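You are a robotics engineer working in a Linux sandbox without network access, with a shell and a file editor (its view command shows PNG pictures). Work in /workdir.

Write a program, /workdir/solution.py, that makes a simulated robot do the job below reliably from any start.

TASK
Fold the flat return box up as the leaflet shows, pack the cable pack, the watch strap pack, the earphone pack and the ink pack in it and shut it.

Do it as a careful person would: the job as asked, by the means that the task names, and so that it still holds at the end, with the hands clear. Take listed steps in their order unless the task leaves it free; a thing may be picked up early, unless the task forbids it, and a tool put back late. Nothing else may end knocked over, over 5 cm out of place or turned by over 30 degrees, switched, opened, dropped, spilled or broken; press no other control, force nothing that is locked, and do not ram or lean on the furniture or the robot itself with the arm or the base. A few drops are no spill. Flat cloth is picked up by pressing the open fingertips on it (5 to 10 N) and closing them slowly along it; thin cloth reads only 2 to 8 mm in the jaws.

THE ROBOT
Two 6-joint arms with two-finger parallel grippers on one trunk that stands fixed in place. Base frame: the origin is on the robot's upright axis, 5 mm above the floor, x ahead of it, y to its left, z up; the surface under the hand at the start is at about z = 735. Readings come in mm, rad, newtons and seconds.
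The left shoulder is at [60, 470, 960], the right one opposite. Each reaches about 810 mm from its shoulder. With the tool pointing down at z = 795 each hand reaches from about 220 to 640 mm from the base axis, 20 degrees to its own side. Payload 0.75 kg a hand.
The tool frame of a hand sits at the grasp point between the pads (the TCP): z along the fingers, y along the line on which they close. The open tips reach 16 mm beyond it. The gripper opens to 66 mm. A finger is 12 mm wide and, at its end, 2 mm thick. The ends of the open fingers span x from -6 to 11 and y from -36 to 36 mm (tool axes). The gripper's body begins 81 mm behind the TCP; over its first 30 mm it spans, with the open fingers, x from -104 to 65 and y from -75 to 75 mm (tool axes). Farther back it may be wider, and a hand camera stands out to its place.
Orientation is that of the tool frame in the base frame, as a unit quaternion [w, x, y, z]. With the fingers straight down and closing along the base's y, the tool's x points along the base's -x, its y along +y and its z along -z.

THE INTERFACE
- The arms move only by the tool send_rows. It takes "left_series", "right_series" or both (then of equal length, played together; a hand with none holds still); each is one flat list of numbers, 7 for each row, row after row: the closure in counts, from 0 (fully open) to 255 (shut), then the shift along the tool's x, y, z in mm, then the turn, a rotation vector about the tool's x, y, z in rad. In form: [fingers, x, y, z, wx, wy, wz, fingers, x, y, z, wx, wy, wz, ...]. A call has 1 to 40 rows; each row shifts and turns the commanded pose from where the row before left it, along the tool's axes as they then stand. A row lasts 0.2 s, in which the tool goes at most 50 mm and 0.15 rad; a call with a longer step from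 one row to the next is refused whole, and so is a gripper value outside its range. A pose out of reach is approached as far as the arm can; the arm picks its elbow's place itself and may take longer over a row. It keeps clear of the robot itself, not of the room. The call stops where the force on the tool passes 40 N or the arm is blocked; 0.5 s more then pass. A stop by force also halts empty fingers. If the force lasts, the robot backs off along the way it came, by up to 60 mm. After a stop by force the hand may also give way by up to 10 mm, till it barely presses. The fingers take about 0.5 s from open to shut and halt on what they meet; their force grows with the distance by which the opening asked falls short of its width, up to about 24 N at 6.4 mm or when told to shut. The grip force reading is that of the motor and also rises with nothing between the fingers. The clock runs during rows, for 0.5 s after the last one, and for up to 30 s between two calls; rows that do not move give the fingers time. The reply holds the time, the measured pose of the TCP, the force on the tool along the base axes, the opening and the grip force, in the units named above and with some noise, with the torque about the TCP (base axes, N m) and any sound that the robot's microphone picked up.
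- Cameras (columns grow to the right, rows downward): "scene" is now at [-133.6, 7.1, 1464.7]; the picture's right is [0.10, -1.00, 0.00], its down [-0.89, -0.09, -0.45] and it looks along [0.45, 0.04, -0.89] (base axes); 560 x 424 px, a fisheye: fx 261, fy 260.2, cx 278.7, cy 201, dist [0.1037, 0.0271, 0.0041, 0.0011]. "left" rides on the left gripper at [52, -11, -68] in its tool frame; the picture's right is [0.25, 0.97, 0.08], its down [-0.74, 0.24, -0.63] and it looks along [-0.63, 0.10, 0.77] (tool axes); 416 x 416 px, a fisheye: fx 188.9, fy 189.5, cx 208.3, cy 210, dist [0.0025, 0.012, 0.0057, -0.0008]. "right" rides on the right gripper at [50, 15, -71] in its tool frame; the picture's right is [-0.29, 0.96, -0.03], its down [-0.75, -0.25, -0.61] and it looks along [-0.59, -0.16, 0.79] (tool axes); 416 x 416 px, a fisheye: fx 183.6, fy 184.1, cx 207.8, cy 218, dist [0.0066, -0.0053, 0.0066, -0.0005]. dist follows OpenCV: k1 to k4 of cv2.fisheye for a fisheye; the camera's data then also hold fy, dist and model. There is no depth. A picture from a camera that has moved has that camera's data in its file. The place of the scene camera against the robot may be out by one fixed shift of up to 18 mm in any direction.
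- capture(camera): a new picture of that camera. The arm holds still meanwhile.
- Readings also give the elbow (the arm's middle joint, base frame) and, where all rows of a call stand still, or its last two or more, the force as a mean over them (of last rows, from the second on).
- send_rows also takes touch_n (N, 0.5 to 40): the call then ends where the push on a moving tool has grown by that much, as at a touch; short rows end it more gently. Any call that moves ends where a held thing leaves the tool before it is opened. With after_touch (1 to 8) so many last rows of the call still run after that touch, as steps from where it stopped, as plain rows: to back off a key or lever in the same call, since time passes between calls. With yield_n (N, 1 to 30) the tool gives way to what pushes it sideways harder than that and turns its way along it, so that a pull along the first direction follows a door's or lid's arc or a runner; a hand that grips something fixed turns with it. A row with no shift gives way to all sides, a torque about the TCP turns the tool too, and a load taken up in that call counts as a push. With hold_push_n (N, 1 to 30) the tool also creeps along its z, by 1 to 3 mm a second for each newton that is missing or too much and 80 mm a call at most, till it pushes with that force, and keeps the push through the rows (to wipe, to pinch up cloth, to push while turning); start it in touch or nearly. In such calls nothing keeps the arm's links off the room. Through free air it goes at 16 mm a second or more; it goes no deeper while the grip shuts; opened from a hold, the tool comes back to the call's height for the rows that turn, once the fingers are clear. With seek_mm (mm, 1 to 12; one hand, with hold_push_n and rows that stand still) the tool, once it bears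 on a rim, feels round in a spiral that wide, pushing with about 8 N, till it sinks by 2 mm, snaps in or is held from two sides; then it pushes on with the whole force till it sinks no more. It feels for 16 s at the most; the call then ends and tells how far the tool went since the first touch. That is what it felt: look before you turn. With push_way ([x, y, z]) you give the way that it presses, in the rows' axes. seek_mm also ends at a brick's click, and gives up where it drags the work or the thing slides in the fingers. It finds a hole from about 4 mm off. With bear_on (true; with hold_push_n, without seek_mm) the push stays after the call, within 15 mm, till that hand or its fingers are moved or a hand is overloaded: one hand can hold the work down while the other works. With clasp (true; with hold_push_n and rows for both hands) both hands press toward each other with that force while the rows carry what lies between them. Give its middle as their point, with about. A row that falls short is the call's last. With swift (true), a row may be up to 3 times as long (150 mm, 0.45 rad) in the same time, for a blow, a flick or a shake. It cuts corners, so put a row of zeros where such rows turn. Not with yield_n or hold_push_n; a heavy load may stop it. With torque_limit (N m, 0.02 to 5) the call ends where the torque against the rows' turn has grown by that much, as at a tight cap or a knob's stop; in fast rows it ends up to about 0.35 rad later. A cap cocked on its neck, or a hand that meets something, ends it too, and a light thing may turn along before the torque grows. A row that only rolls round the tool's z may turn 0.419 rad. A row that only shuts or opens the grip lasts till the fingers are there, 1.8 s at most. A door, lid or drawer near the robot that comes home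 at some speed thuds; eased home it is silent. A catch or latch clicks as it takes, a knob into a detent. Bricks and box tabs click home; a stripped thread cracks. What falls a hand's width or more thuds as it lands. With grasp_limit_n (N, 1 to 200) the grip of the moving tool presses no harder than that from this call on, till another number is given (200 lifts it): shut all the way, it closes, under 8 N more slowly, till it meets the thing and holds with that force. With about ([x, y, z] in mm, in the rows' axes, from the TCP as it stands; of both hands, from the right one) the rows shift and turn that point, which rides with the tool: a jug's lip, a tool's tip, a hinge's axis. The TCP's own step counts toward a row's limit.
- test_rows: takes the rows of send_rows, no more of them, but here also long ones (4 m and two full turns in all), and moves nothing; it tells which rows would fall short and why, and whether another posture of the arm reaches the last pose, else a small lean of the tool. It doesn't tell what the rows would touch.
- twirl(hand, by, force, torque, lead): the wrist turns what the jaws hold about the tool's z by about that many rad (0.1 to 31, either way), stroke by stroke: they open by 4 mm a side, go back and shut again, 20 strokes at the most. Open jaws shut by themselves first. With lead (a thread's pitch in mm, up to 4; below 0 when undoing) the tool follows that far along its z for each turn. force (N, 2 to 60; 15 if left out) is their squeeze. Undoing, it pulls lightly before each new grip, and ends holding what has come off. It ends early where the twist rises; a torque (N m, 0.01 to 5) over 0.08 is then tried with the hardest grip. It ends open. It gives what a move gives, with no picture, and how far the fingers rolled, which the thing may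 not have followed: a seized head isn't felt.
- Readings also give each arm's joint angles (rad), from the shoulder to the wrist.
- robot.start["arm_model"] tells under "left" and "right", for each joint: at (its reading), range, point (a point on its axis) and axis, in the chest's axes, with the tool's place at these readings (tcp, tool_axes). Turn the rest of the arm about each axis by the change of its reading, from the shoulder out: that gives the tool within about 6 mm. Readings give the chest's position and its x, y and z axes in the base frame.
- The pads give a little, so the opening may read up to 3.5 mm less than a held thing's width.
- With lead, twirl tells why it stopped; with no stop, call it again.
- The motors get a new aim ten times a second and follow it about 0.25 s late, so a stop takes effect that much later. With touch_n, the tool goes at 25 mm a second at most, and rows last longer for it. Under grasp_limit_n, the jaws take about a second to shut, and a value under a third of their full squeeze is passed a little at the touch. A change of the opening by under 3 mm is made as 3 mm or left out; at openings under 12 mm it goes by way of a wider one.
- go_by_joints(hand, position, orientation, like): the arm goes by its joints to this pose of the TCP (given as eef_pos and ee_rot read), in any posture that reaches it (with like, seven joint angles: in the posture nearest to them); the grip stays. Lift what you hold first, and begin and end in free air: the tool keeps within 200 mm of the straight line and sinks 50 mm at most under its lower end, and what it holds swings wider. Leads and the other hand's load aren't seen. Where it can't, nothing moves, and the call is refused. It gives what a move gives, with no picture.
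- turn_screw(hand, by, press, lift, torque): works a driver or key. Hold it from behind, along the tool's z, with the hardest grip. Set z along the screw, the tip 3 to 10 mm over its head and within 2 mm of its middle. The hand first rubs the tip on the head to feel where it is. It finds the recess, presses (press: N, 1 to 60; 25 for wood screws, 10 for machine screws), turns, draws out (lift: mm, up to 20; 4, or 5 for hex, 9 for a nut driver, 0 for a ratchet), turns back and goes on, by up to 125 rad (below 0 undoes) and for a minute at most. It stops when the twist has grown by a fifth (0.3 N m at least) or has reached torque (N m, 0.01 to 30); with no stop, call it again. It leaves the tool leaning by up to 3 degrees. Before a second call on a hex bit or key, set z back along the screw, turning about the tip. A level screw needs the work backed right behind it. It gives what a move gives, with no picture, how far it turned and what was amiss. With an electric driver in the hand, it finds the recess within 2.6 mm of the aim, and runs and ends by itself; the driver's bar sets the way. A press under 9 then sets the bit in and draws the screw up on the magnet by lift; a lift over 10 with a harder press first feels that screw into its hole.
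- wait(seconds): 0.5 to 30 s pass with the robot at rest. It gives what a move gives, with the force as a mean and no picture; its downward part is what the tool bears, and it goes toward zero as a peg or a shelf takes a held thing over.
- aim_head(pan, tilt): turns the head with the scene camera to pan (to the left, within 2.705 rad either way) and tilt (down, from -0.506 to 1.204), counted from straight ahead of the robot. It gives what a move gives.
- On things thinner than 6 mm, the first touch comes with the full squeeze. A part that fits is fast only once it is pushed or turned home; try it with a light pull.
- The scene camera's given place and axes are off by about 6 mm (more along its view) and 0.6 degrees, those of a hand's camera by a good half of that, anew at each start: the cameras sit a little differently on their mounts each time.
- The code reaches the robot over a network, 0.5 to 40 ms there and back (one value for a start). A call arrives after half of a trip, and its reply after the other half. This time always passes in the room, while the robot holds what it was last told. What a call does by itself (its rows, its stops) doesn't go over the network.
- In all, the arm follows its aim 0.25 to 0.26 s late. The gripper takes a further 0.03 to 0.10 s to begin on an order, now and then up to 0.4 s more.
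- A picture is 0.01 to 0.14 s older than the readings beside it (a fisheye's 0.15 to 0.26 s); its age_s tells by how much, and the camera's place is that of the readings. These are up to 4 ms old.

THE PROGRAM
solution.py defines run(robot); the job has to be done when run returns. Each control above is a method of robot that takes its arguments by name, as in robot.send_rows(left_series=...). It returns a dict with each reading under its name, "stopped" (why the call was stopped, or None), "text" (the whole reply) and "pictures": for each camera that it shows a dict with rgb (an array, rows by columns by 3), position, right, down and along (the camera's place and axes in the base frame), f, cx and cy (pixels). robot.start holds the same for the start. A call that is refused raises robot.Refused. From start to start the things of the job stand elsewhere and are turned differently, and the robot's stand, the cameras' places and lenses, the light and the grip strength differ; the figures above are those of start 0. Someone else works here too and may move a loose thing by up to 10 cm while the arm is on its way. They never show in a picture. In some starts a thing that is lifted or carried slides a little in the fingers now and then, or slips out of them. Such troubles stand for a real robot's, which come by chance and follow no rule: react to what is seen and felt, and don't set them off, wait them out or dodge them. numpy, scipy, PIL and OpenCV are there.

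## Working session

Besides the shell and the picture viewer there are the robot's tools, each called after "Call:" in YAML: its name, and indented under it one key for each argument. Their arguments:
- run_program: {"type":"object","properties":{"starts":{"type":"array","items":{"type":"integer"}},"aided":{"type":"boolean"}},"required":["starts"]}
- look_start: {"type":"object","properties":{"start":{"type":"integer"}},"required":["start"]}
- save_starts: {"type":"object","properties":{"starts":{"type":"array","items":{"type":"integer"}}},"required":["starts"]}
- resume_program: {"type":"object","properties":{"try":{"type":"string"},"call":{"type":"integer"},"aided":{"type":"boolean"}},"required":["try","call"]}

Start 0 reads:
time_s: 0.0
left_eef_pos: [265.1, 114.6, 1067.2]
left_ee_rot: [-0.005, 0.002, 1.0, 0.007]
left_contact_force: [0.4, 0.0, -0.6]
left_wrist_torque: [-0.01, 0.04, -0.01]
left_finger_gap: 66.0
left_finger_force: 0.1
left_joint angles: [1.047, 0.188, 0.0, 1.304, 0.002, 1.669, 1.042]
left_elbow: [116.9, 371.3, 1243.1]
right_eef_pos: [323.3, -140.7, 1034.6]
right_ee_rot: [-0.004, -0.002, 1.0, -0.007]
right_contact_force: [1.2, 0.0, -0.3]
right_wrist_torque: [-0.04, 0.01, -0.02]
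right_finger_gap: 66.0
right_finger_force: 0.0
right_joint angles: [0.897, 0.223, 0.0, 1.363, -0.002, 1.571, 0.892]
right_elbow: [138.1, -371.9, 1239.0]
chest position: [0.0, 0.1, 960.0]
chest axes: [[1.0, 0.0001, 0.0], [-0.0001, 1.0, 0.0], [0.0, 0.0, 1.0]]
head pan, tilt: [0.098, 1.101]
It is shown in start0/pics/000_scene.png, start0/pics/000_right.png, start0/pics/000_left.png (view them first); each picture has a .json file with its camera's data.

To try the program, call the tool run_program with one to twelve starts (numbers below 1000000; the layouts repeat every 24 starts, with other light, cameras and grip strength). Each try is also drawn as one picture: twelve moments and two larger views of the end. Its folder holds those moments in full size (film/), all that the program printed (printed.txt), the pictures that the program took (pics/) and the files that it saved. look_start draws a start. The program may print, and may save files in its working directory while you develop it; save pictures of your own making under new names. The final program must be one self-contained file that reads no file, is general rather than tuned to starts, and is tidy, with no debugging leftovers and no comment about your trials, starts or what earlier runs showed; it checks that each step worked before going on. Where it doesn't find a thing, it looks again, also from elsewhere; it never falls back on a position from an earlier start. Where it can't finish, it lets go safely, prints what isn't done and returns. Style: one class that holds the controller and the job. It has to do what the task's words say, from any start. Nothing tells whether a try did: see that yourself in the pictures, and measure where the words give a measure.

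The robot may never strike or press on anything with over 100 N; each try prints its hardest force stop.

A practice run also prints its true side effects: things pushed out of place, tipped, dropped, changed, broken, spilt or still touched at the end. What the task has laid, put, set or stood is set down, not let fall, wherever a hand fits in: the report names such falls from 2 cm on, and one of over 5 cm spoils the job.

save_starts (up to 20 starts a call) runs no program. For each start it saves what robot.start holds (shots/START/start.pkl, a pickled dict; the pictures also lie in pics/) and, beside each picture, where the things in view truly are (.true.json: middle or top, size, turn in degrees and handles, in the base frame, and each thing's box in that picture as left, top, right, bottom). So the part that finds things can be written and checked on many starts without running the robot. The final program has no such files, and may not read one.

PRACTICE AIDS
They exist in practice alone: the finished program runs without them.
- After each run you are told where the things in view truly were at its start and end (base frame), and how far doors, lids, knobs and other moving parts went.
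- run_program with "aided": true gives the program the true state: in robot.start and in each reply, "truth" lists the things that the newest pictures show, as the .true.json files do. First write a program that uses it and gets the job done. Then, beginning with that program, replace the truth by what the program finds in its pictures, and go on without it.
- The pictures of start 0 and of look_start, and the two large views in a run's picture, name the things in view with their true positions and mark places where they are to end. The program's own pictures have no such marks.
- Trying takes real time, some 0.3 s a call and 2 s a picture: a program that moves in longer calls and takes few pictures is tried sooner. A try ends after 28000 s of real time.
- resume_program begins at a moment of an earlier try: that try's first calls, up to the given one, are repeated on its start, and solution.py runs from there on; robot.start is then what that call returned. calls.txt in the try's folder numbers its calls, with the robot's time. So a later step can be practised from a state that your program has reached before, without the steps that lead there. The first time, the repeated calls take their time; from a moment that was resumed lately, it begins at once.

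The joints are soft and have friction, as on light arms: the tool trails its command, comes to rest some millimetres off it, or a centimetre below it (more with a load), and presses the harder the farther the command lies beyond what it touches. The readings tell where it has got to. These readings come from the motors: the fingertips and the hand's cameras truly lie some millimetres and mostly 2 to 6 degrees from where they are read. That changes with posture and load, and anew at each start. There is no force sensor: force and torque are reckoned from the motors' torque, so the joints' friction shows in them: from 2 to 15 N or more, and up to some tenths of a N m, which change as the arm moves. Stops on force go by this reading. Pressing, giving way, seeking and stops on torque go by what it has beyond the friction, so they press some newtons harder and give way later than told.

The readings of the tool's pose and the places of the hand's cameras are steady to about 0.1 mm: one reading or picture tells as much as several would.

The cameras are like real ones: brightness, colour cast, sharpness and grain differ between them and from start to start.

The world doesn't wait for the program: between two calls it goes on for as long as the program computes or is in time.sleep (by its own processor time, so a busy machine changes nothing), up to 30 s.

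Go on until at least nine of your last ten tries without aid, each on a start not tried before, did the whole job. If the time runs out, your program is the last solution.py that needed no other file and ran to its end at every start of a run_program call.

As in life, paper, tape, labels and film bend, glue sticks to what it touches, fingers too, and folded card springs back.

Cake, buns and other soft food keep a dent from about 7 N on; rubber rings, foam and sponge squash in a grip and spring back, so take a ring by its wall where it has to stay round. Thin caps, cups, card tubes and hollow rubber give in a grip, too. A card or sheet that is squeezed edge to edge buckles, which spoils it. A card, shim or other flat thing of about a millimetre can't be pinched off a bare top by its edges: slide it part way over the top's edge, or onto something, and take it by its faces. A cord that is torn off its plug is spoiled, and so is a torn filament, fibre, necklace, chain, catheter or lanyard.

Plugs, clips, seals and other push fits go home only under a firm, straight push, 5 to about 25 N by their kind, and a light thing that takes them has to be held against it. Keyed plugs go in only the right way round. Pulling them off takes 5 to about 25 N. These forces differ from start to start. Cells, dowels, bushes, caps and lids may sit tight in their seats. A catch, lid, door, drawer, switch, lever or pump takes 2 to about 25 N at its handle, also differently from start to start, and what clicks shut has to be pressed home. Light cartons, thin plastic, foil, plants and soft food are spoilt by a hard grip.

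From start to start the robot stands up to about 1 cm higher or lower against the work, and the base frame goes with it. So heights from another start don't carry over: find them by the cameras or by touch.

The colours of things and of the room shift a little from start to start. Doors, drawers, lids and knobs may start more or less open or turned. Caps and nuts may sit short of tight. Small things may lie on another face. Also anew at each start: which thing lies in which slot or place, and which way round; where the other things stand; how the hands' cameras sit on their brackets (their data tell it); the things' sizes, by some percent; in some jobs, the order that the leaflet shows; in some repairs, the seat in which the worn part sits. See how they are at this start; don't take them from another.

```bash
cd /workdir; ls -laR . | head -50; cat start0/pics/*.json; nproc; free -g; python3 -c "import cv2, scipy, numpy; print(cv2.__version__, scipy.__version__, numpy.__version__)"
```

```text
.:
total 16
drwxr-xr-x  4 agent agent 4096 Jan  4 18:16 .
drwxr-xr-x 22 root  root  4096 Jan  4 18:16 ..
drwxr-xr-x  2 agent agent 4096 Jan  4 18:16 pics
drwxr-xr-x  3 agent agent 4096 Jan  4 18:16 start0

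./pics:
total 8
drwxr-xr-x 2 agent agent 4096 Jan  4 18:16 .
drwxr-xr-x 4 agent agent 4096 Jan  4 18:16 ..

./start0:
total 12
drwxr-xr-x 3 agent agent 4096 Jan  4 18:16 .
drwxr-xr-x 4 agent agent 4096 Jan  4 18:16 ..
drwxr-xr-x 2 agent agent 4096 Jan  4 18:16 pics

./start0/pics:
total 820
drwxr-xr-x 2 agent agent   4096 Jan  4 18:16 .
drwxr-xr-x 3 agent agent   4096 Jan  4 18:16 ..
-rw-r--r-- 1 agent agent    270 Jan  1  1970 000_left.json
-rw-r--r-- 1 agent agent 224641 Jan  1  1970 000_left.png
-rw-r--r-- 1 agent agent    273 Jan  1  1970 000_right.json
-rw-r--r-- 1 agent agent 252709 Jan  1  1970 000_right.png
-rw-r--r-- 1 agent agent    269 Jan  1  1970 000_scene.json
-rw-r--r-- 1 agent agent 336319 Jan  1  1970 000_scene.png
{"position": [214.5, 103.7, 1135.0], "right": [-0.2432, 0.9682, -0.06], "down": [0.7465, 0.2263, 0.6256], "along": [0.6193, 0.1073, -0.7777], "f": 188.9, "cx": 208.3, "cy": 210.0, "fy": 189.5, "dist": [0.0025, 0.012, 0.0057, -0.0008], "model": "fisheye", "age_s": 0.216}{"position": [273.8, -125.3, 1105.8], "right": [0.2883, 0.9574, 0.017], "down": [0.757, -0.2388, 0.6083], "along": [0.5865, -0.1624, -0.7936], "f": 183.6, "cx": 207.8, "cy": 218.0, "fy": 184.1, "dist": [0.0066, -0.0053, 0.0066, -0.0005], "model": "fisheye", "age_s": 0.253}{"position": [-133.6, 7.1, 1464.7], "right": [0.0972, -0.9953, 0.0], "down": [-0.8878, -0.0867, -0.4519], "along": [0.4498, 0.0439, -0.892], "f": 261.0, "cx": 278.7, "cy": 201.0, "fy": 260.2, "dist": [0.1037, 0.0271, 0.0041, 0.0011], "model": "fisheye", "age_s": 0.177}2
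               total        used        free      shared  buff/cache   available
Mem:               3           0           3           0           0           3
Swap:              0           0           0
4.12.0 1.16.1 2.3.5
```

View /workdir/start0/pics/000_scene.png

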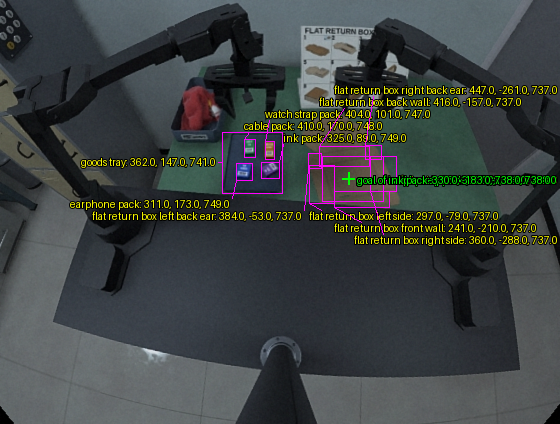

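View /workdir/start0/pics/000_right.png

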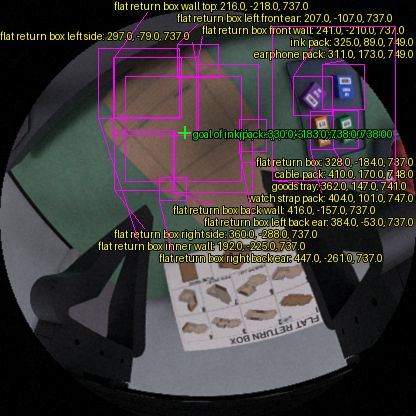

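View /workdir/start0/pics/000_left.png

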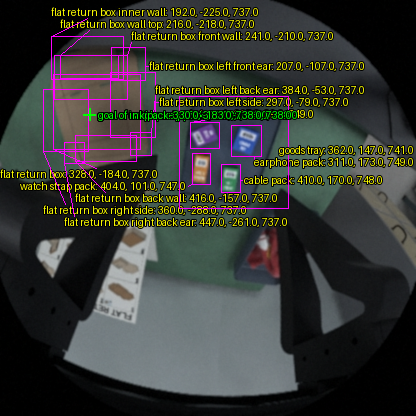

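Call:
save_starts:
  starts: [0,1,2,3,4,5,6,7,8,9,10,11]

```text
shots/0: start.pkl, pics/000_scene.true.json, pics/000_right.true.json, pics/000_left.true.json
shots/1: start.pkl, pics/000_scene.true.json, pics/000_right.true.json, pics/000_left.true.json
shots/2: start.pkl, pics/000_scene.true.json, pics/000_right.true.json, pics/000_left.true.json
shots/3: start.pkl, pics/000_scene.true.json, pics/000_right.true.json, pics/000_left.true.json
shots/4: start.pkl, pics/000_scene.true.json, pics/000_right.true.json, pics/000_left.true.json
shots/5: start.pkl, pics/000_scene.true.json, pics/000_right.true.json, pics/000_left.true.json
shots/6: start.pkl, pics/000_scene.true.json, pics/000_right.true.json, pics/000_left.true.json
shots/7: start.pkl, pics/000_scene.true.json, pics/000_right.true.json, pics/000_left.true.json
shots/8: start.pkl, pics/000_scene.true.json, pics/000_right.true.json, pics/000_left.true.json
shots/9: start.pkl, pics/000_scene.true.json, pics/000_right.true.json, pics/000_left.true.json
shots/10: start.pkl, pics/000_scene.true.json, pics/000_right.true.json, pics/000_left.true.json
shots/11: start.pkl, pics/000_scene.true.json, pics/000_right.true.json, pics/000_left.true.json
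```

```bash
cd /workdir; ls shots/0/pics; cat shots/0/pics/000_scene.true.json; echo; python3 -c "
import pickle
d=pickle.load(open('shots/0/start.pkl','rb'))
for k,v in d.items():
    if k=='pictures':
        for c,p in v.items(): print(c,{a:(b.shape if a=='rgb' else b) for a,b in p.items()})
    else: print(k,':',v)
"
```

```text
000_left.json
000_left.png
000_left.true.json
000_right.json
000_right.png
000_right.true.json
000_scene.json
000_scene.png
000_scene.true.json
{"time_s": 0.0, "things": [{"name": "flat return box", "centre": [328.0, -184.0, 737.0], "size": [173.0, 138.0, 3.0], "yaw": -73.0, "tilt": 0, "foot_top_z": [735.0, 738.0], "box": [322, 156, 383, 201]}, {"name": "cable pack", "centre": [410.0, 170.0, 748.0], "size": [33.0, 61.0, 18.0], "yaw": -80.0, "tilt": 0, "foot_top_z": [739.0, 757.0], "box": [244, 139, 255, 157]}, {"name": "flat return box inside", "top": [330.0, -183.0, 738.0], "size": [146.0, 101.0], "yaw": -73.0}, {"name": "watch strap pack", "centre": [404.0, 101.0, 747.0], "size": [30.0, 66.0, 16.0], "yaw": -84.0, "tilt": 0, "foot_top_z": [739.0, 756.0], "box": [265, 141, 274, 159]}, {"name": "earphone pack", "centre": [311.0, 173.0, 749.0], "size": [42.0, 50.0, 19.0], "yaw": -91.0, "tilt": 0, "foot_top_z": [739.0, 758.0], "box": [236, 163, 252, 180]}, {"name": "ink pack", "centre": [325.0, 89.0, 749.0], "size": [35.0, 48.0, 19.0], "yaw": 40.0, "tilt": 0, "foot_top_z": [739.0, 758.0], "box": [261, 162, 279, 178]}, {"name": "flat return box left side", "centre": [297.0, -79.0, 737.0], "moves": "turns", "axis": [0.96, 0.29, 0.0], "pivot": [303.0, -101.0, 737.0], "now": 0.0, "shut_open": [90.0, 0.0], "box": [309, 165, 334, 203]}, {"name": "flat return box back wall", "centre": [416.0, -157.0, 737.0], "moves": "turns", "axis": [0.29, -0.96, 0.0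], "pivot": [395.0, -163.0, 737.0], "now": -0.0, "shut_open": [90.0, 0.0], "box": [319, 146, 369, 166]}, {"name": "flat return box left back ear", "centre": [384.0, -53.0, 737.0], "handles": [[405.0, -56.0, 737.0]], "moves": "turns", "axis": [0.29, -0.96, 0.0], "pivot": [359.0, -59.0, 737.0], "now": 0.0, "shut_open": [90.0, 0.0], "box": [308, 153, 321, 168]}, {"name": "flat return box front wall", "centre": [241.0, -210.0, 737.0], "moves": "turns", "axis": [-0.29, 0.96, 0.0], "pivot": [262.0, -204.0, 737.0], "now": -0.0, "shut_open": [90.0, 0.0], "box": [334, 191, 389, 207]}, {"name": "flat return box left front ear", "centre": [207.0, -107.0, 737.0], "handles": [[188.0, -122.0, 737.0]], "moves": "turns", "axis": [-0.29, 0.96, 0.0], "pivot": [234.0, -98.0, 737.0], "now": -0.0, "shut_open": [90.0, 0.0]}, {"name": "flat return box wall top", "centre": [216.0, -218.0, 737.0], "moves": "turns", "axis": [-0.29, 0.96, 0.0], "pivot": [219.0, -217.0, 737.0], "now": -0.0, "shut_open": [90.0, 0.0]}, {"name": "flat return box right side", "centre": [360.0, -288.0, 737.0], "moves": "turns", "axis": [-0.96, -0.29, 0.0], "pivot": [354.0, -266.0, 737.0], "now": 0.0, "shut_open": [90.0, 0.0], "box": [370, 156, 396, 191]}, {"name": "flat return box inner wall", "centre": [192.0, -225.0, 737.0], "handles": [[178.0, -229.0, 737.0]], "moves": "turns", "axis": [-0.29, 0.96, 0.0], "pivot": [213.0, -219.0, 737.0], "now": 0.0, "shut_open": [90.0, 0.0]}, {"name": "goods tray", "centre": [362.0, 147.0, 741.0], "size": [186.0, 240.0, 12.0], "yaw": -86.0, "tilt": 0, "foot_top_z": [735.0, 747.0], "box": [222, 132, 282, 193]}, {"name": "flat return box right back ear", "centre": [447.0, -261.0, 737.0], "handles": [[464.0, -252.0, 737.0]], "moves": "turns", "axis": [0.29, -0.96, 0.0], "pivot": [423.0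, -269.0, 737.0], "now": 0.0, "shut_open": [90.0, 0.0], "box": [365, 145, 381, 159]}]}
stopped : None
text : time_s: 0.0
left_eef_pos: [265.1, 114.6, 1067.2]
left_ee_rot: [-0.005, 0.002, 1.0, 0.007]
left_contact_force: [0.4, 0.0, -0.6]
left_wrist_torque: [-0.01, 0.04, -0.01]
left_finger_gap: 66.0
left_finger_force: 0.1
left_joint angles: [1.047, 0.188, 0.0, 1.304, 0.002, 1.669, 1.042]
left_elbow: [116.9, 371.3, 1243.1]
right_eef_pos: [323.3, -140.7, 1034.6]
right_ee_rot: [-0.004, -0.002, 1.0, -0.007]
right_contact_force: [1.2, 0.0, -0.3]
right_wrist_torque: [-0.04, 0.01, -0.02]
right_finger_gap: 66.0
right_finger_force: 0.0
right_joint angles: [0.897, 0.223, 0.0, 1.363, -0.002, 1.571, 0.892]
right_elbow: [138.1, -371.9, 1239.0]
chest position: [0.0, 0.1, 960.0]
chest axes: [[1.0, 0.0001, 0.0], [-0.0001, 1.0, 0.0], [0.0, 0.0, 1.0]]
head pan, tilt: [0.098, 1.101]
time_s : 0.0
left_eef_pos : [265.1, 114.6, 1067.2]
left_ee_rot : [-0.005, 0.002, 1.0, 0.007]
left_contact_force : [0.4, 0.0, -0.6]
left_wrist_torque : [-0.01, 0.04, -0.01]
left_finger_gap : 66.0
left_finger_force : 0.1
left_joint angles : [1.047, 0.188, 0.0, 1.304, 0.002, 1.669, 1.042]
left_elbow : [116.9, 371.3, 1243.1]
right_eef_pos : [323.3, -140.7, 1034.6]
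right_ee_rot : [-0.004, -0.002, 1.0, -0.007]
right_contact_force : [1.2, 0.0, -0.3]
right_wrist_torque : [-0.04, 0.01, -0.02]
right_finger_gap : 66.0
right_finger_force : 0.0
right_joint angles : [0.897, 0.223, 0.0, 1.363, -0.002, 1.571, 0.892]
right_elbow : [138.1, -371.9, 1239.0]
chest position : [0.0, 0.1, 960.0]
chest axes : [[1.0, 0.0001, 0.0], [-0.0001, 1.0, 0.0], [0.0, 0.0, 1.0]]
head pan, tilt : [0.098, 1.101]
scene {'position': array([-133.6,    7.1, 1464.7]), 'right': array([ 0.0972, -0.9953,  0.    ]), 'down': array([-0.8878, -0.0867, -0.4519]), 'along': array([ 0.4498,  0.0439, -0.892 ]), 'f': 261.0, 'cx': 278.7, 'cy': 201.0, 'fy': 260.2, 'dist': array([0.1037, 0.0271, 0.0041, 0.0011]), 'model': 'fisheye', 'age_s': 0.177, 'rgb': (424, 560, 3)}
right {'position': array([ 273.8, -125.3, 1105.8]), 'right': array([0.2883, 0.9574, 0.017 ]), 'down': array([ 0.757 , -0.2388,  0.6083]), 'along': array([ 0.5865, -0.1624, -0.7936]), 'f': 183.6, 'cx': 207.8, 'cy': 218.0, 'fy': 184.1, 'dist': array([ 0.0066, -0.0053,  0.0066, -0.0005]), 'model': 'fisheye', 'age_s': 0.253, 'rgb': (416, 416, 3)}
left {'position': array([ 214.5,  103.7, 1135. ]), 'right': array([-0.2432,  0.9682, -0.06  ]), 'down': array([0.7465, 0.2263, 0.6256]), 'along': array([ 0.6193,  0.1073, -0.7777]), 'f': 188.9, 'cx': 208.3, 'cy': 210.0, 'fy': 189.5, 'dist': array([ 0.0025,  0.012 ,  0.0057, -0.0008]), 'model': 'fisheye', 'age_s': 0.216, 'rgb': (416, 416, 3)}
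arm_model : {'left': {'at': [1.04632, 0.18902, 0.0, 1.30306, 0.00244, 1.66784, 1.04214], 'range': [[-3.05433, 3.05433], [-1.81514, 1.22173], [0.0, 0.0], [0.03491, 3.10669], [-3.05433, 3.05433], [-1.8326, 2.19911], [-3.05433, 3.05433]], 'point': [[60.0, 470.0, -48.0], [60.0, 470.0, 0.0], [60.0, 470.0, 0.0], [117.5, 370.6, 283.5], [217.4, 198.0, 299.2], [267.3, 111.7, 307.0], [266.1, 113.2, 202.3]], 'axis': [[0.0, 0.0, -1.0], [0.8656, 0.5007, 0.0], [0.0, 0.0, 0.0], [0.8656, 0.5007, 0.0], [-0.4992, 0.8629, -0.0785], [0.8657, 0.5005, -0.0025], [0.0114, -0.0148, 0.9998]], 'slides': [False, False, False, False, False, False, False], 'tcp': [265.1, 114.6, 107.3], 'tool_axes': [[-0.9999, 0.0036, 0.0107], [0.0038, 0.9999, 0.0147], [-0.0106, 0.0148, -0.9998]]}, 'right': {'at': [0.8971, 0.22427, 0.0, 1.3631, -0.0014, 1.57045, 0.89204], 'range': [[-3.05433, 3.05433], [-1.81514, 1.22173], [0.0, 0.0], [0.03491, 3.10669], [-3.05433, 3.05433], [-1.8326, 2.19911], [-3.05433, 3.05433]], 'point': [[60.0, -470.0, -48.1], [60.0, -470.0, 0.0], [60.0, -470.0, 0.0], [137.8, -372.5, 279.2], [262.6, -216.2, 275.9], [325.0, -138.1, 274.3], [324.0, -139.5, 169.5]], 'axis': [[0.0, 0.0, 1.0], [-0.7815, 0.6239, 0.0], [0.0, 0.0, 0.0], [-0.7815, 0.6239, 0.0], [0.6238, 0.7814, -0.0166], [-0.7815, 0.6239, -0.0015], [-0.009, -0.0136, -0.9999]], 'slides': [False, False, False, False, False, False, False], 'tcp': [323.3, -140.8, 74.6], 'tool_axes': [[-1.0, -0.0043, 0.0083], [-0.0044, 0.9999, -0.0136], [-0.0082, -0.0136, -0.9999]]}}
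```

Call:
save_starts:
  starts: [12,13,14,15,16,17,18,19,20,21,22,23]

```text
shots/12: start.pkl, pics/000_scene.true.json, pics/000_right.true.json, pics/000_left.true.json
shots/13: start.pkl, pics/000_scene.true.json, pics/000_right.true.json, pics/000_left.true.json
shots/14: start.pkl, pics/000_scene.true.json, pics/000_right.true.json, pics/000_left.true.json
shots/15: start.pkl, pics/000_scene.true.json, pics/000_right.true.json, pics/000_left.true.json
shots/16: start.pkl, pics/000_scene.true.json, pics/000_right.true.json, pics/000_left.true.json
shots/17: start.pkl, pics/000_scene.true.json, pics/000_right.true.json, pics/000_left.true.json
shots/18: start.pkl, pics/000_scene.true.json, pics/000_right.true.json, pics/000_left.true.json
shots/19: start.pkl, pics/000_scene.true.json, pics/000_right.true.json, pics/000_left.true.json
shots/20: start.pkl, pics/000_scene.true.json, pics/000_right.true.json, pics/000_left.true.json
shots/21: start.pkl, pics/000_scene.true.json, pics/000_right.true.json, pics/000_left.true.json
shots/22: start.pkl, pics/000_scene.true.json, pics/000_right.true.json, pics/000_left.true.json
shots/23: start.pkl, pics/000_scene.true.json, pics/000_right.true.json, pics/000_left.true.json
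```

```bash
cd /workdir; mkdir -p v; cat > mont.py <<'E'
import sys,cv2,numpy as np
def mont(files,cols,scale=1,crop=None,label=True):
    ims=[]
    for f in files:
        im=cv2.imread(f) if isinstance(f,str) else f
        if crop: im=im[crop[1]:crop[3],crop[0]:crop[2]]
        im=cv2.resize(im,None,fx=scale,fy=scale,interpolation=cv2.INTER_CUBIC)
        if label and isinstance(f,str): cv2.putText(im,f[-28:],(3,14),0,0.45,(0,255,255),1)
        ims.append(im)
    h=max(i.shape[0] for i in ims);w=max(i.shape[1] for i in ims)
    rows=(len(ims)+cols-1)//cols
    M=np.zeros((rows*h,cols*w,3),np.uint8)
    for k,i in enumerate(ims): M[k//cols*h:k//cols*h+i.shape[0],k%cols*w:k%cols*w+i.shape[1]]=i
    return M
if __name__=='__main__':
    cv2.imwrite(sys.argv[1],mont(sys.argv[4:],int(sys.argv[2]),float(sys.argv[3])))
E
python3 -c "
from mont import *
cv2.imwrite('v/a.png',mont([f'shots/{i}/pics/000_scene.png' for i in range(12)],3,1.4,(60,0,500,260)))
cv2.imwrite('v/b.png',mont([f'shots/0/pics/000_{c}.png' for c in ['right','left']],2,2.2))
"
python3 - <<'E'
import json,pickle
for i in range(24):
    T={}
    for c in ['scene','left','right']:
        for t in json.load(open(f'/workdir/shots/{i}/pics/000_{c}.true.json'))['things']: T[t['name']]=t
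    b=T['flat return box']
    d=pickle.load(open(f'/workdir/shots/{i}/start.pkl','rb'))
    print(i,b['centre'],b['size'],b['yaw'],T['flat return box inside']['size'],'tray',T['goods tray']['centre'],T['goods tray']['yaw'],len(T), d['left_eef_pos'],d['right_eef_pos'])
    if i==0: print(list(T))
    else: print('   ',[k for k in T if k not in T0])
    if i==0:T0=T
E
```

```text
0 [328.0, -184.0, 737.0] [173.0, 138.0, 3.0] -73.0 [146.0, 101.0] tray [362.0, 147.0, 741.0] -86.0 16 [265.1, 114.6, 1067.2] [323.3, -140.7, 1034.6]
['flat return box', 'cable pack', 'flat return box inside', 'watch strap pack', 'earphone pack', 'ink pack', 'flat return box left side', 'flat return box back wall', 'flat return box left back ear', 'flat return box front wall', 'flat return box left front ear', 'flat return box wall top', 'flat return box right side', 'flat return box inner wall', 'goods tray', 'flat return box right back ear']
1 [343.0, -191.0, 744.0] [173.0, 138.0, 3.0] -106.0 [146.0, 101.0] tray [422.0, 88.0, 748.0] 82.0 16 [388.4, 150.6, 974.5] [310.7, -167.1, 1040.0]
    ['flat return box right front ear']
2 [451.0, -268.0, 745.0] [173.0, 138.0, 3.0] -133.0 [146.0, 101.0] tray [404.0, 31.0, 750.0] 125.0 16 [346.2, 64.6, 986.6] [449.1, -379.9, 1008.8]
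    ['flat return box right lid wing', 'flat return box lid', 'flat return box right front ear']
3 [336.0, -150.0, 745.0] [173.0, 138.0, 3.0] 178.0 [146.0, 101.0] tray [391.0, 103.0, 749.0] 88.0 16 [350.8, 226.9, 1017.4] [342.0, -83.7, 1028.4]
    ['flat return box right front ear']Traceback (most recent call last):
  File "<stdin>", line 8, in <module>
KeyError: 'goods tray'
```

View /workdir/v/a.png

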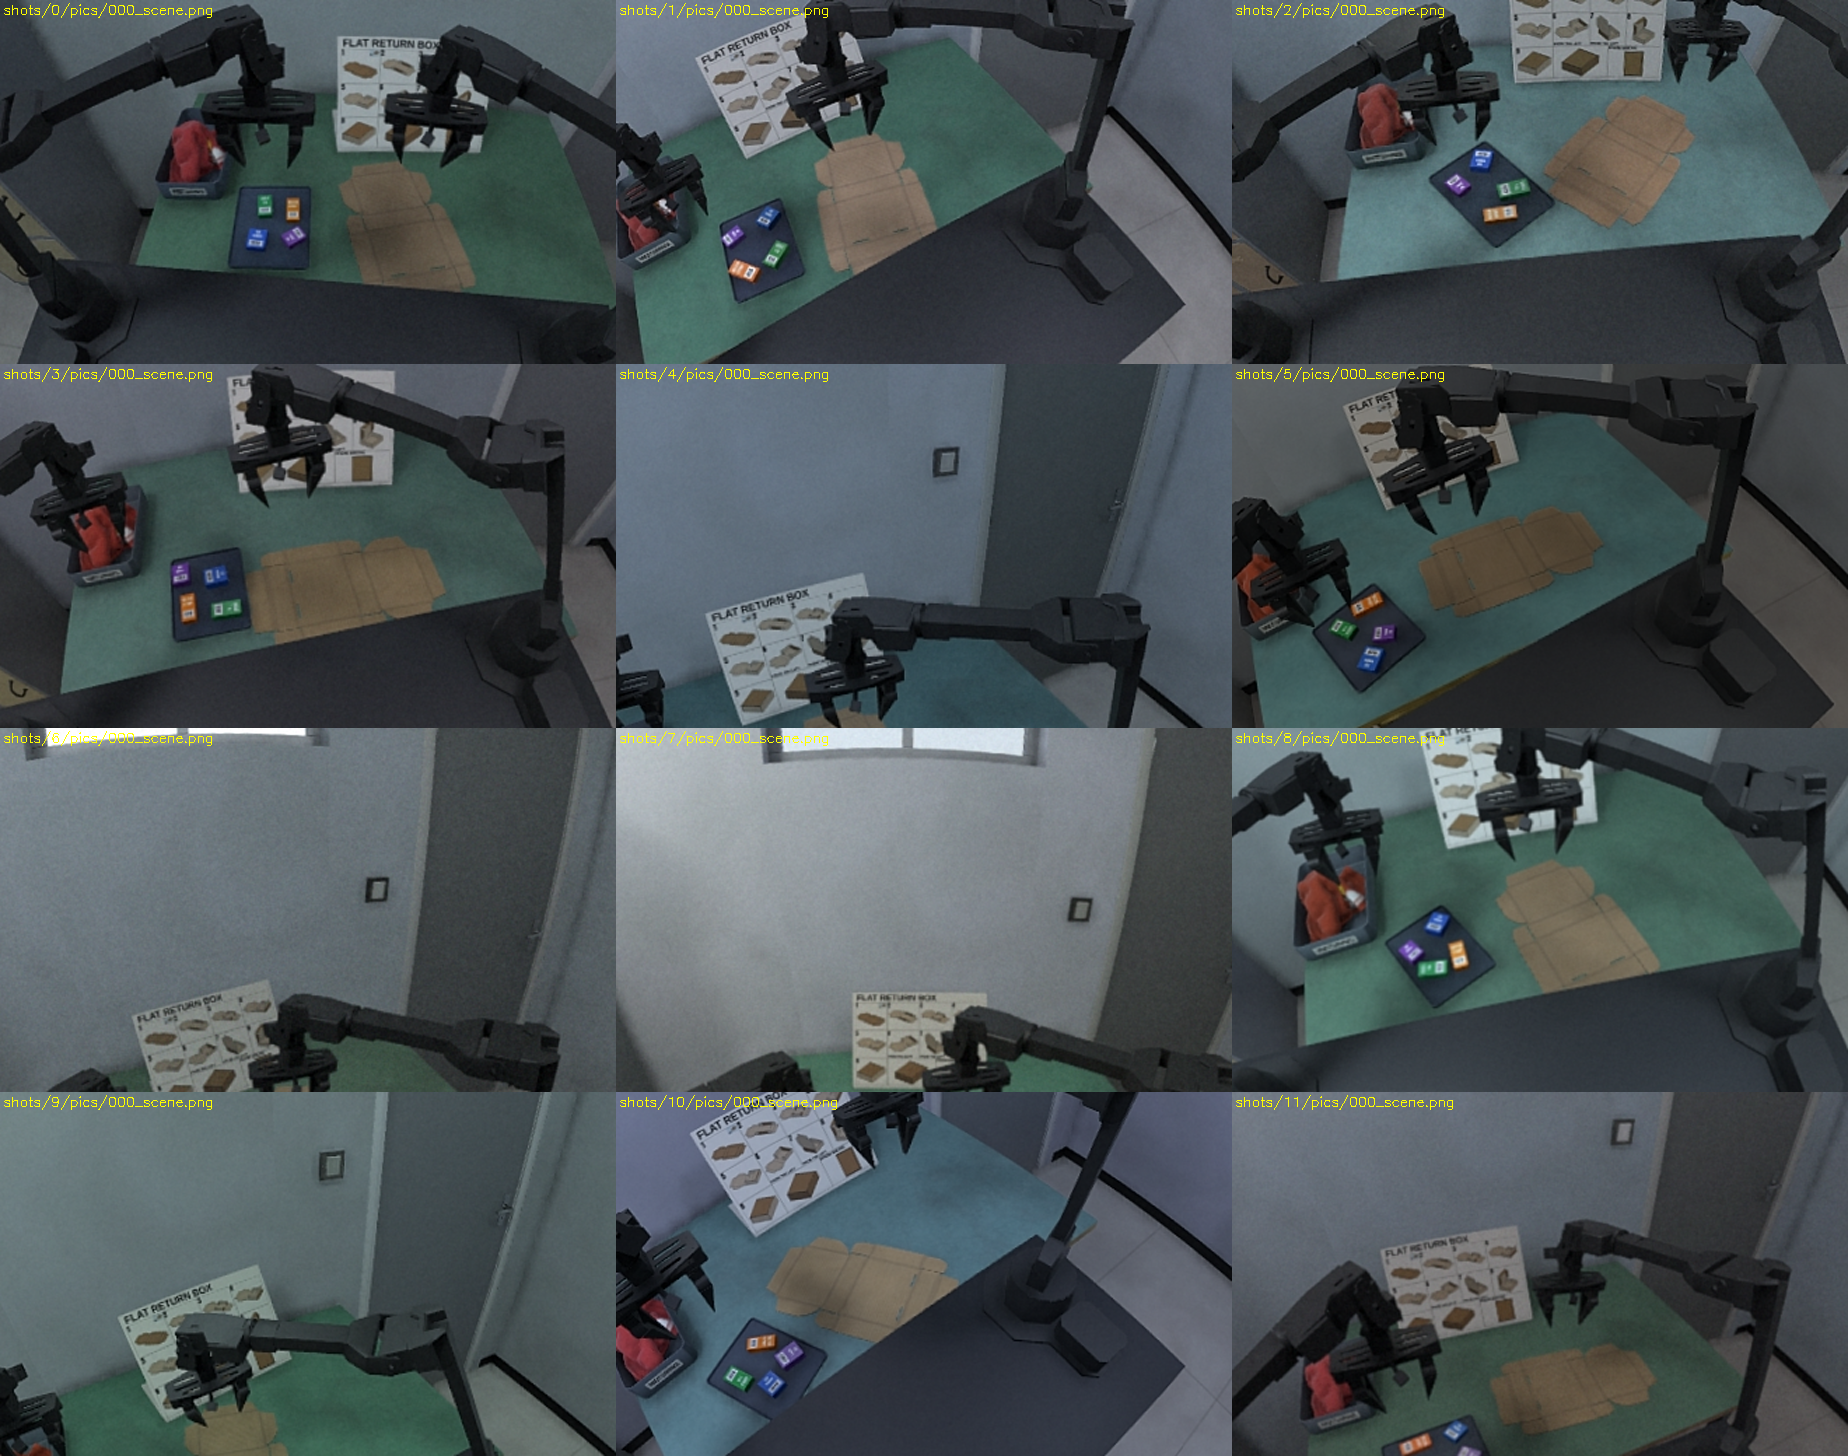

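View /workdir/v/b.png

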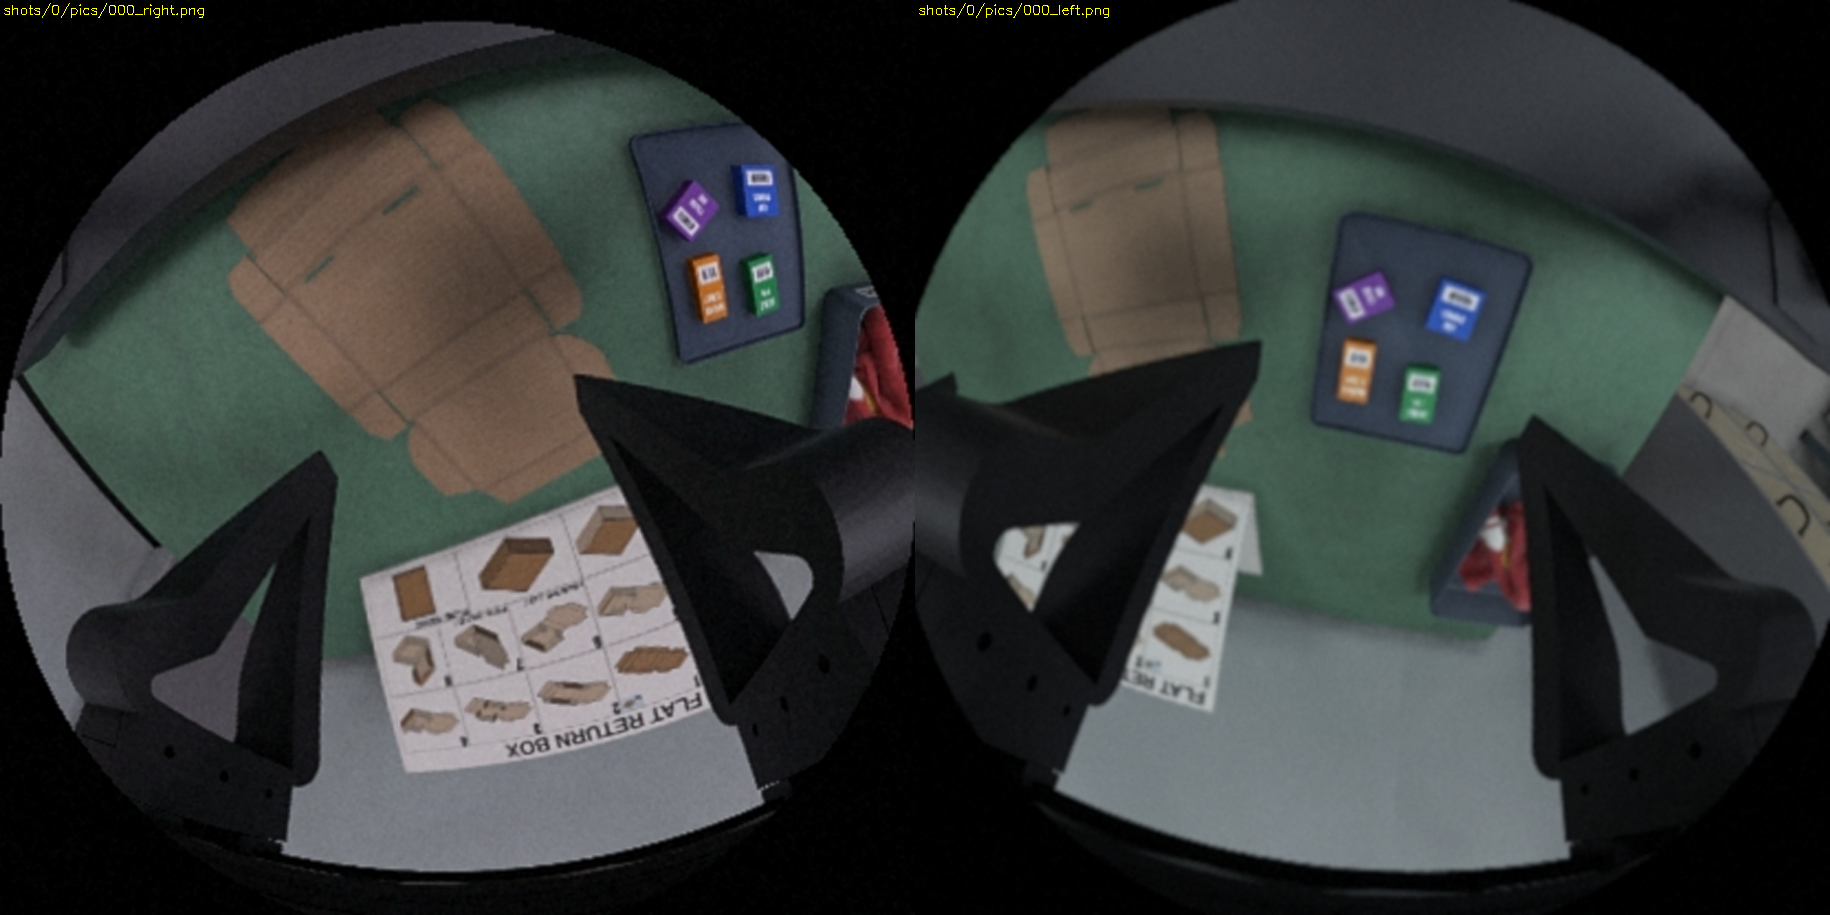

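```bash
cd /workdir; cat > truth.py <<'E'
import json,pickle,numpy as np
def load(i):
    T={}
    for c in ['scene','left','right']:
        for t in json.load(open(f'/workdir/shots/{i}/pics/000_{c}.true.json'))['things']: T[t['name'].replace('flat return box','B').strip()]=t
    return T,pickle.load(open(f'/workdir/shots/{i}/start.pkl','rb'))
E
python3 - <<'E'
from truth import *
P={}
for i in range(24):
    T,d=load(i)
    b=T.get('B');tr=T.get('goods tray',{})
    print(i,b['centre'],b['size'],b['yaw'],'tray',tr.get('centre'),tr.get('yaw'),tr.get('size'), d['left_eef_pos'],d['right_eef_pos'],d['head pan, tilt'])
    a=np.radians(b['yaw']);R=np.array([[np.cos(a),np.sin(a),0],[-np.sin(a),np.cos(a),0],[0,0,1]])
    for k,t in T.items():
        if 'pivot' in t:
            P.setdefault(k,[]).append(np.r_[R@(np.array(t['centre'])-b['centre']),R@(np.array(t['pivot'])-b['centre']),R@t['axis'],t['now'],t['shut_open'], R@(np.array(t['handles'][0])-b['centre']) if 'handles' in t else [0,0,0]])
        elif k not in P: P[k]=None; print('   ',t)
np.set_printoptions(precision=1,suppress=True,linewidth=200)
for k,v in P.items():
    if v: print(f'{k:22s}',len(v),np.mean(v,0),np.std(v,0)[[0,1,3,4,9]])
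E
```

```text
0 [328.0, -184.0, 737.0] [173.0, 138.0, 3.0] -73.0 tray [362.0, 147.0, 741.0] -86.0 [186.0, 240.0, 12.0] [265.1, 114.6, 1067.2] [323.3, -140.7, 1034.6] [0.098, 1.101]
    {'name': 'flat return box', 'centre': [328.0, -184.0, 737.0], 'size': [173.0, 138.0, 3.0], 'yaw': -73.0, 'tilt': 0, 'foot_top_z': [735.0, 738.0], 'box': [125, 76, 241, 181]}
    {'name': 'cable pack', 'centre': [410.0, 170.0, 748.0], 'size': [33.0, 61.0, 18.0], 'yaw': -80.0, 'tilt': 0, 'foot_top_z': [739.0, 757.0], 'box': [333, 110, 358, 148]}
    {'name': 'flat return box inside', 'top': [330.0, -183.0, 738.0], 'size': [146.0, 101.0], 'yaw': -73.0}
    {'name': 'watch strap pack', 'centre': [404.0, 101.0, 747.0], 'size': [30.0, 66.0, 16.0], 'yaw': -84.0, 'tilt': 0, 'foot_top_z': [739.0, 756.0], 'box': [310, 111, 333, 149]}
    {'name': 'earphone pack', 'centre': [311.0, 173.0, 749.0], 'size': [42.0, 50.0, 19.0], 'yaw': -91.0, 'tilt': 0, 'foot_top_z': [739.0, 758.0], 'box': [322, 64, 364, 109]}
    {'name': 'ink pack', 'centre': [325.0, 89.0, 749.0], 'size': [35.0, 48.0, 19.0], 'yaw': 40.0, 'tilt': 0, 'foot_top_z': [739.0, 758.0], 'box': [293, 76, 332, 115]}
    {'name': 'goods tray', 'centre': [362.0, 147.0, 741.0], 'size': [186.0, 240.0, 12.0], 'yaw': -86.0, 'tilt': 0, 'foot_top_z': [735.0, 747.0], 'box': [272, 26, 395, 180]}
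1 [343.0, -191.0, 744.0] [173.0, 138.0, 3.0] -106.0 tray [422.0, 88.0, 748.0] 82.0 [176.0, 242.0, 12.0] [388.4, 150.6, 974.5] [310.7, -167.1, 1040.0] [-0.56, 1.201]
2 [451.0, -268.0, 745.0] [173.0, 138.0, 3.0] -133.0 tray [404.0, 31.0, 750.0] 125.0 [175.0, 256.0, 11.0] [346.2, 64.6, 986.6] [449.1, -379.9, 1008.8] [-0.117, 1.201]
3 [336.0, -150.0, 745.0] [173.0, 138.0, 3.0] 178.0 tray [391.0, 103.0, 749.0] 88.0 [174.0, 229.0, 12.0] [350.8, 226.9, 1017.4] [342.0, -83.7, 1028.4] [-0.246, 1.141]
4 [315.0, -120.0, 736.0] [173.0, 138.0, 3.0] -89.0 tray None None None [359.2, 212.1, 1062.0] [324.5, -138.3, 1000.8] [-0.421, 0.723]
5 [483.0, -253.0, 734.0] [173.0, 138.0, 3.0] 172.0 tray [455.0, 83.0, 739.0] -77.0 [192.0, 227.0, 13.0] [342.8, 81.6, 974.8] [315.7, -157.2, 1060.3] [-0.574, 1.122]
6 [459.0, -269.0, 747.0] [173.0, 138.0, 3.0] -112.0 tray [408.0, 93.0, 752.0] -82.0 [183.0, 233.0, 12.0] [344.4, 69.5, 974.8] [385.2, -231.4, 1015.4] [-0.389, 0.55]
7 [479.0, -287.0, 745.0] [173.0, 138.0, 3.0] 165.0 tray [484.0, 44.0, 750.0] 95.0 [173.0, 239.0, 12.0] [338.1, 99.9, 990.2] [372.5, -187.4, 1017.1] [-0.206, 0.565]
8 [325.0, -179.0, 733.0] [173.0, 138.0, 3.0] -75.0 tray [383.0, 143.0, 738.0] 118.0 [167.0, 227.0, 12.0] [411.5, 219.0, 986.2] [344.2, -77.1, 1015.3] [-0.232, 1.201]
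    {'name': 'red t-shirt', 'centre': [593.0, 399.0, 768.0], 'corners': [[483.0, 396.0, 743.0], [638.0, 302.0, 749.0], [720.0, 398.0, 737.0], [496.0, 461.0, 741.0]], 'top_z': 848.0, 'own_corners': [[525.0, 401.0, 737.0], [586.0, 399.0, 737.0], [633.0, 312.0, 737.0], [531.0, 457.0, 736.0]], 'lies_open': 0.19, 'neck': [696.0, 383.0, 737.0], 'box': [377, 136, 426, 197]}
9 [369.0, -105.0, 738.0] [173.0, 138.0, 3.0] -104.0 tray None None None [368.0, 195.9, 1030.7] [397.3, -119.5, 968.2] [-0.464, 0.787]
10 [336.0, -281.0, 734.0] [173.0, 138.0, 3.0] -57.0 tray [339.0, 31.0, 739.0] -66.0 [184.0, 223.0, 12.0] [282.9, 57.5, 1043.8] [373.7, -364.6, 1037.6] [-0.695, 1.201]
11 [479.0, -306.0, 748.0] [173.0, 138.0, 3.0] 177.0 tray None None None [285.7, 39.3, 1067.0] [458.7, -312.7, 992.2] [-0.374, 0.843]
12 [344.0, -212.0, 739.0] [173.0, 138.0, 3.0] 178.0 tray [335.0, 132.0, 743.0] -81.0 [169.0, 253.0, 12.0] [338.5, 99.0, 999.8] [354.4, -218.8, 992.3] [0.171, 1.201]
13 [371.0, -246.0, 739.0] [173.0, 138.0, 3.0] -159.0 tray [369.0, 62.0, 743.0] -86.0 [191.0, 225.0, 12.0] [339.8, 91.9, 990.2] [422.0, -298.7, 1054.2] [0.213, 1.002]
14 [364.0, -229.0, 738.0] [173.0, 138.0, 3.0] -98.0 tray [390.0, 128.0, 742.0] -104.0 [187.0, 238.0, 13.0] [315.1, 159.0, 1054.0] [312.7, -163.9, 1042.7] [-0.25, 1.103]
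15 [514.0, -287.0, 733.0] [173.0, 138.0, 3.0] 164.0 tray None None None [342.7, 82.8, 1019.6] [462.0, -359.0, 985.5] [-0.583, 1.201]
16 [325.0, -155.0, 741.0] [173.0, 138.0, 3.0] -66.0 tray [378.0, 179.0, 746.0] -94.0 [193.0, 231.0, 12.0] [317.6, 155.4, 1061.8] [276.0, -83.0, 1072.6] [-0.157, 1.201]
17 [422.0, -370.0, 739.0] [173.0, 138.0, 3.0] -152.0 tray None None None [385.6, 624.7, 932.5] [355.7, -331.3, 1037.5] [-0.833, 0.974]
18 [415.0, -359.0, 740.0] [173.0, 138.0, 3.0] -138.0 tray [357.0, 3.0, 744.0] 77.0 [188.0, 253.0, 12.0] [286.6, 6.0, 943.4] [388.2, -430.7, 1055.8] [0.108, 0.707]
19 [441.0, -174.0, 747.0] [173.0, 138.0, 3.0] -164.0 tray [403.0, 197.0, 752.0] 167.0 [175.0, 257.0, 12.0] [425.9, 244.2, 1005.2] [338.9, -94.1, 987.4] [0.401, 1.096]
20 [358.0, -400.0, 732.0] [173.0, 138.0, 3.0] -163.0 tray None None None [287.7, 13.0, 1050.6] [343.1, -388.6, 993.2] [-0.517, 1.201]
21 [418.0, -274.0, 743.0] [173.0, 138.0, 3.0] 161.0 tray [417.0, 41.0, 747.0] -89.0 [194.0, 237.0, 12.0] [349.0, 48.8, 1019.7] [355.1, -219.2, 1056.0] [0.237, 0.976]
22 [407.0, -302.0, 734.0] [173.0, 138.0, 3.0] -66.0 tray [368.0, -8.0, 739.0] -90.0 [180.0, 243.0, 12.0] [287.7, 17.8, 1056.9] [363.9, -253.7, 1058.6] [-0.649, 0.871]
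23 [487.0, -244.0, 747.0] [173.0, 138.0, 3.0] -121.0 tray [419.0, 83.0, 751.0] -91.0 [177.0, 257.0, 11.0] [276.5, 81.3, 1065.7] [350.4, -226.0, 1010.4] [0.325, 1.143]
B left side            21 [-109.2    0.1    0.   -86.7    0.     0.     0.     1.     0.     0.    90.     0.     0.     0.     0. ] [0.3 0.7 0.3 0.7 0. ]
B back wall            24 [-0.1 91.7  0.   0.  69.1  0.   1.  -0.   0.   0.  90.   0.   0.   0.   0. ] [0.7 0.4 0.6 0.4 0. ]
B left back ear        17 [-109.1   91.2    0.  -109.9   65.7    0.     1.    -0.     0.     0.    90.     0.   -99.9  110.3    0. ] [0.7 0.7 0.7 0.7 0. ]
B front wall           23 [ -0.3 -91.7   0.   -0.2 -69.1   0.   -1.    0.    0.    0.   90.    0.    0.    0.    0. ] [0.6 0.4 0.6 0.4 0. ]
B left front ear       22 [-109.2  -94.2    0.  -109.9  -65.5    0.    -1.     0.     0.     0.    90.     0.   -99.8 -116.4    0. ] [0.6 0.7 0.5 0.7 0. ]
B wall top             21 [  -0.2 -117.7    0.    -0.2 -114.2    0.    -1.     0.     0.     0.    90.     0.     0.     0.     0. ] [0.7 0.4 0.7 0.4 0. ]
B right side           22 [109.2   0.1   0.   86.3  -0.    0.   -0.   -1.    0.    0.   90.    0.    0.    0.    0. ] [0.3 0.8 0.4 0.7 0. ]
B inner wall           20 [  -0.1 -143.1    0.    -0.3 -120.7    0.    -1.     0.     0.     0.    90.     0.    -0.4 -157.1    0. ] [0.9 0.4 0.7 0.4 0. ]
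B right back ear       17 [108.6  91.3   0.  109.7  65.8   0.    1.   -0.    0.    0.   90.    0.  104.7 110.2   0. ] [0.5 0.8 0.6 0.6 0. ]
B right front ear      18 [ 109.   -94.3    0.   109.6  -65.6    0.    -1.     0.     0.     0.    90.     0.   104.7 -116.4    0. ] [0.6 0.9 0.4 0.8 0. ]
B right lid wing       5 [ 99.1 180.8   0.   82.3 178.2   0.   -0.   -1.    0.    0.   90.    0.  111.5 191.    0. ] [1.1 0.6 1.  0.6 0. ]
B lid                  6 [ -0.3 178.4   0.   -0.2 114.    0.    1.   -0.    0.    0.   90.    0.    0.    0.    0. ] [1.3 0.1 0.7 0.3 0. ]
B left lid wing        4 [ -98.6  181.1    0.   -82.   178.4    0.     0.     1.     0.     0.    90.     0.  -110.6  191.2    0. ] [1.4 1.2 1.4 0.8 0. ]
B lid flap             1 [  2.2 260.7   0.    2.4 242.    0.    1.   -0.    0.    0.   90.    0.    2.4 271.2   0. ] [0. 0. 0. 0. 0.]
```

```bash
cd /workdir; cat > solution.py <<'E'
import numpy as np, os, pickle
from scipy.spatial.transform import Rotation as Rot
def quatR(q): return Rot.from_quat([q[1],q[2],q[3],q[0]]).as_matrix()
DOWN=np.diag([-1.,1,-1])
def Rx(a): return Rot.from_euler('x',a,degrees=True).as_matrix()
def Ry(a): return Rot.from_euler('y',a,degrees=True).as_matrix()
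def Rz(a): return Rot.from_euler('z',a,degrees=True).as_matrix()
class C:
    def __init__(s,robot):
        s.r=robot; s.last=robot.start
        s.cmd={h:s.pose(h) for h in('left','right')}; s.g={'left':0,'right':0}
    def pose(s,h): return np.array(s.last[h+'_eef_pos']),quatR(s.last[h+'_ee_rot'])
    def move(s,h,p,R,g=None,step=30,**k):
        if g is not None: s.g[h]=g
        p0,R0=s.cmd[h]; p=np.array(p,float); w=Rot.from_matrix(R0.T@R).as_rotvec()
        n=int(max(1,np.ceil(np.linalg.norm(p-p0)/step),np.ceil(np.linalg.norm(w)/0.12)))
        rows=[]
        for i in range(n):
            Ri=R0@Rot.from_rotvec(w*i/n).as_matrix()
            rows+=[s.g[h],*(Ri.T@(p-p0)/n),*(w/n)]
        s.last=s.r.send_rows(**{h+'_series':[float(x) for x in rows]},**k); s.cmd[h]=(p,R)
        q,Q=s.pose(h)
        print(h,'cmd',p.round(1),'err',(q-p).round(1),np.degrees(Rot.from_matrix(Q@R.T).as_rotvec()).round(1),s.last['stopped'],s.last[h+'_contact_force'],s.last['time_s'],list(s.last['pictures']))
def run(robot):
    c=C(robot)
    print(os.getcwd(),[m for m in dir(robot) if m[0]!='_'])
    c.move('right',[400,-170,950],Ry(-20)@DOWN)
    print(c.last['text']); print(list(c.last))
    for i in range(3): c.move('right',[400,-170,950],Ry(-20)@DOWN)
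    r=robot.capture(camera='right'); print(r['text'],list(r))
    for p,a in[([520,-170,900],-30),([600,-170,880],-35),([620,-110,870],-35),([620,-240,870],-35),([620,-240,810],-35),([620,-110,810],-35),([500,-170,900],0)]:
        c.move('right',p,Ry(a)@DOWN)
        robot.capture(camera='right')
    for p,a in[([450,-150,900],30),([330,-170,900],30),([330,-170,820],30),([250,-190,820],0)]:
        c.move('right',p,Ry(a)@DOWN)
        r=robot.capture(camera='right')
    print(r['truth'])
    robot.capture(camera='scene')
E
```

```text
(no output)
```

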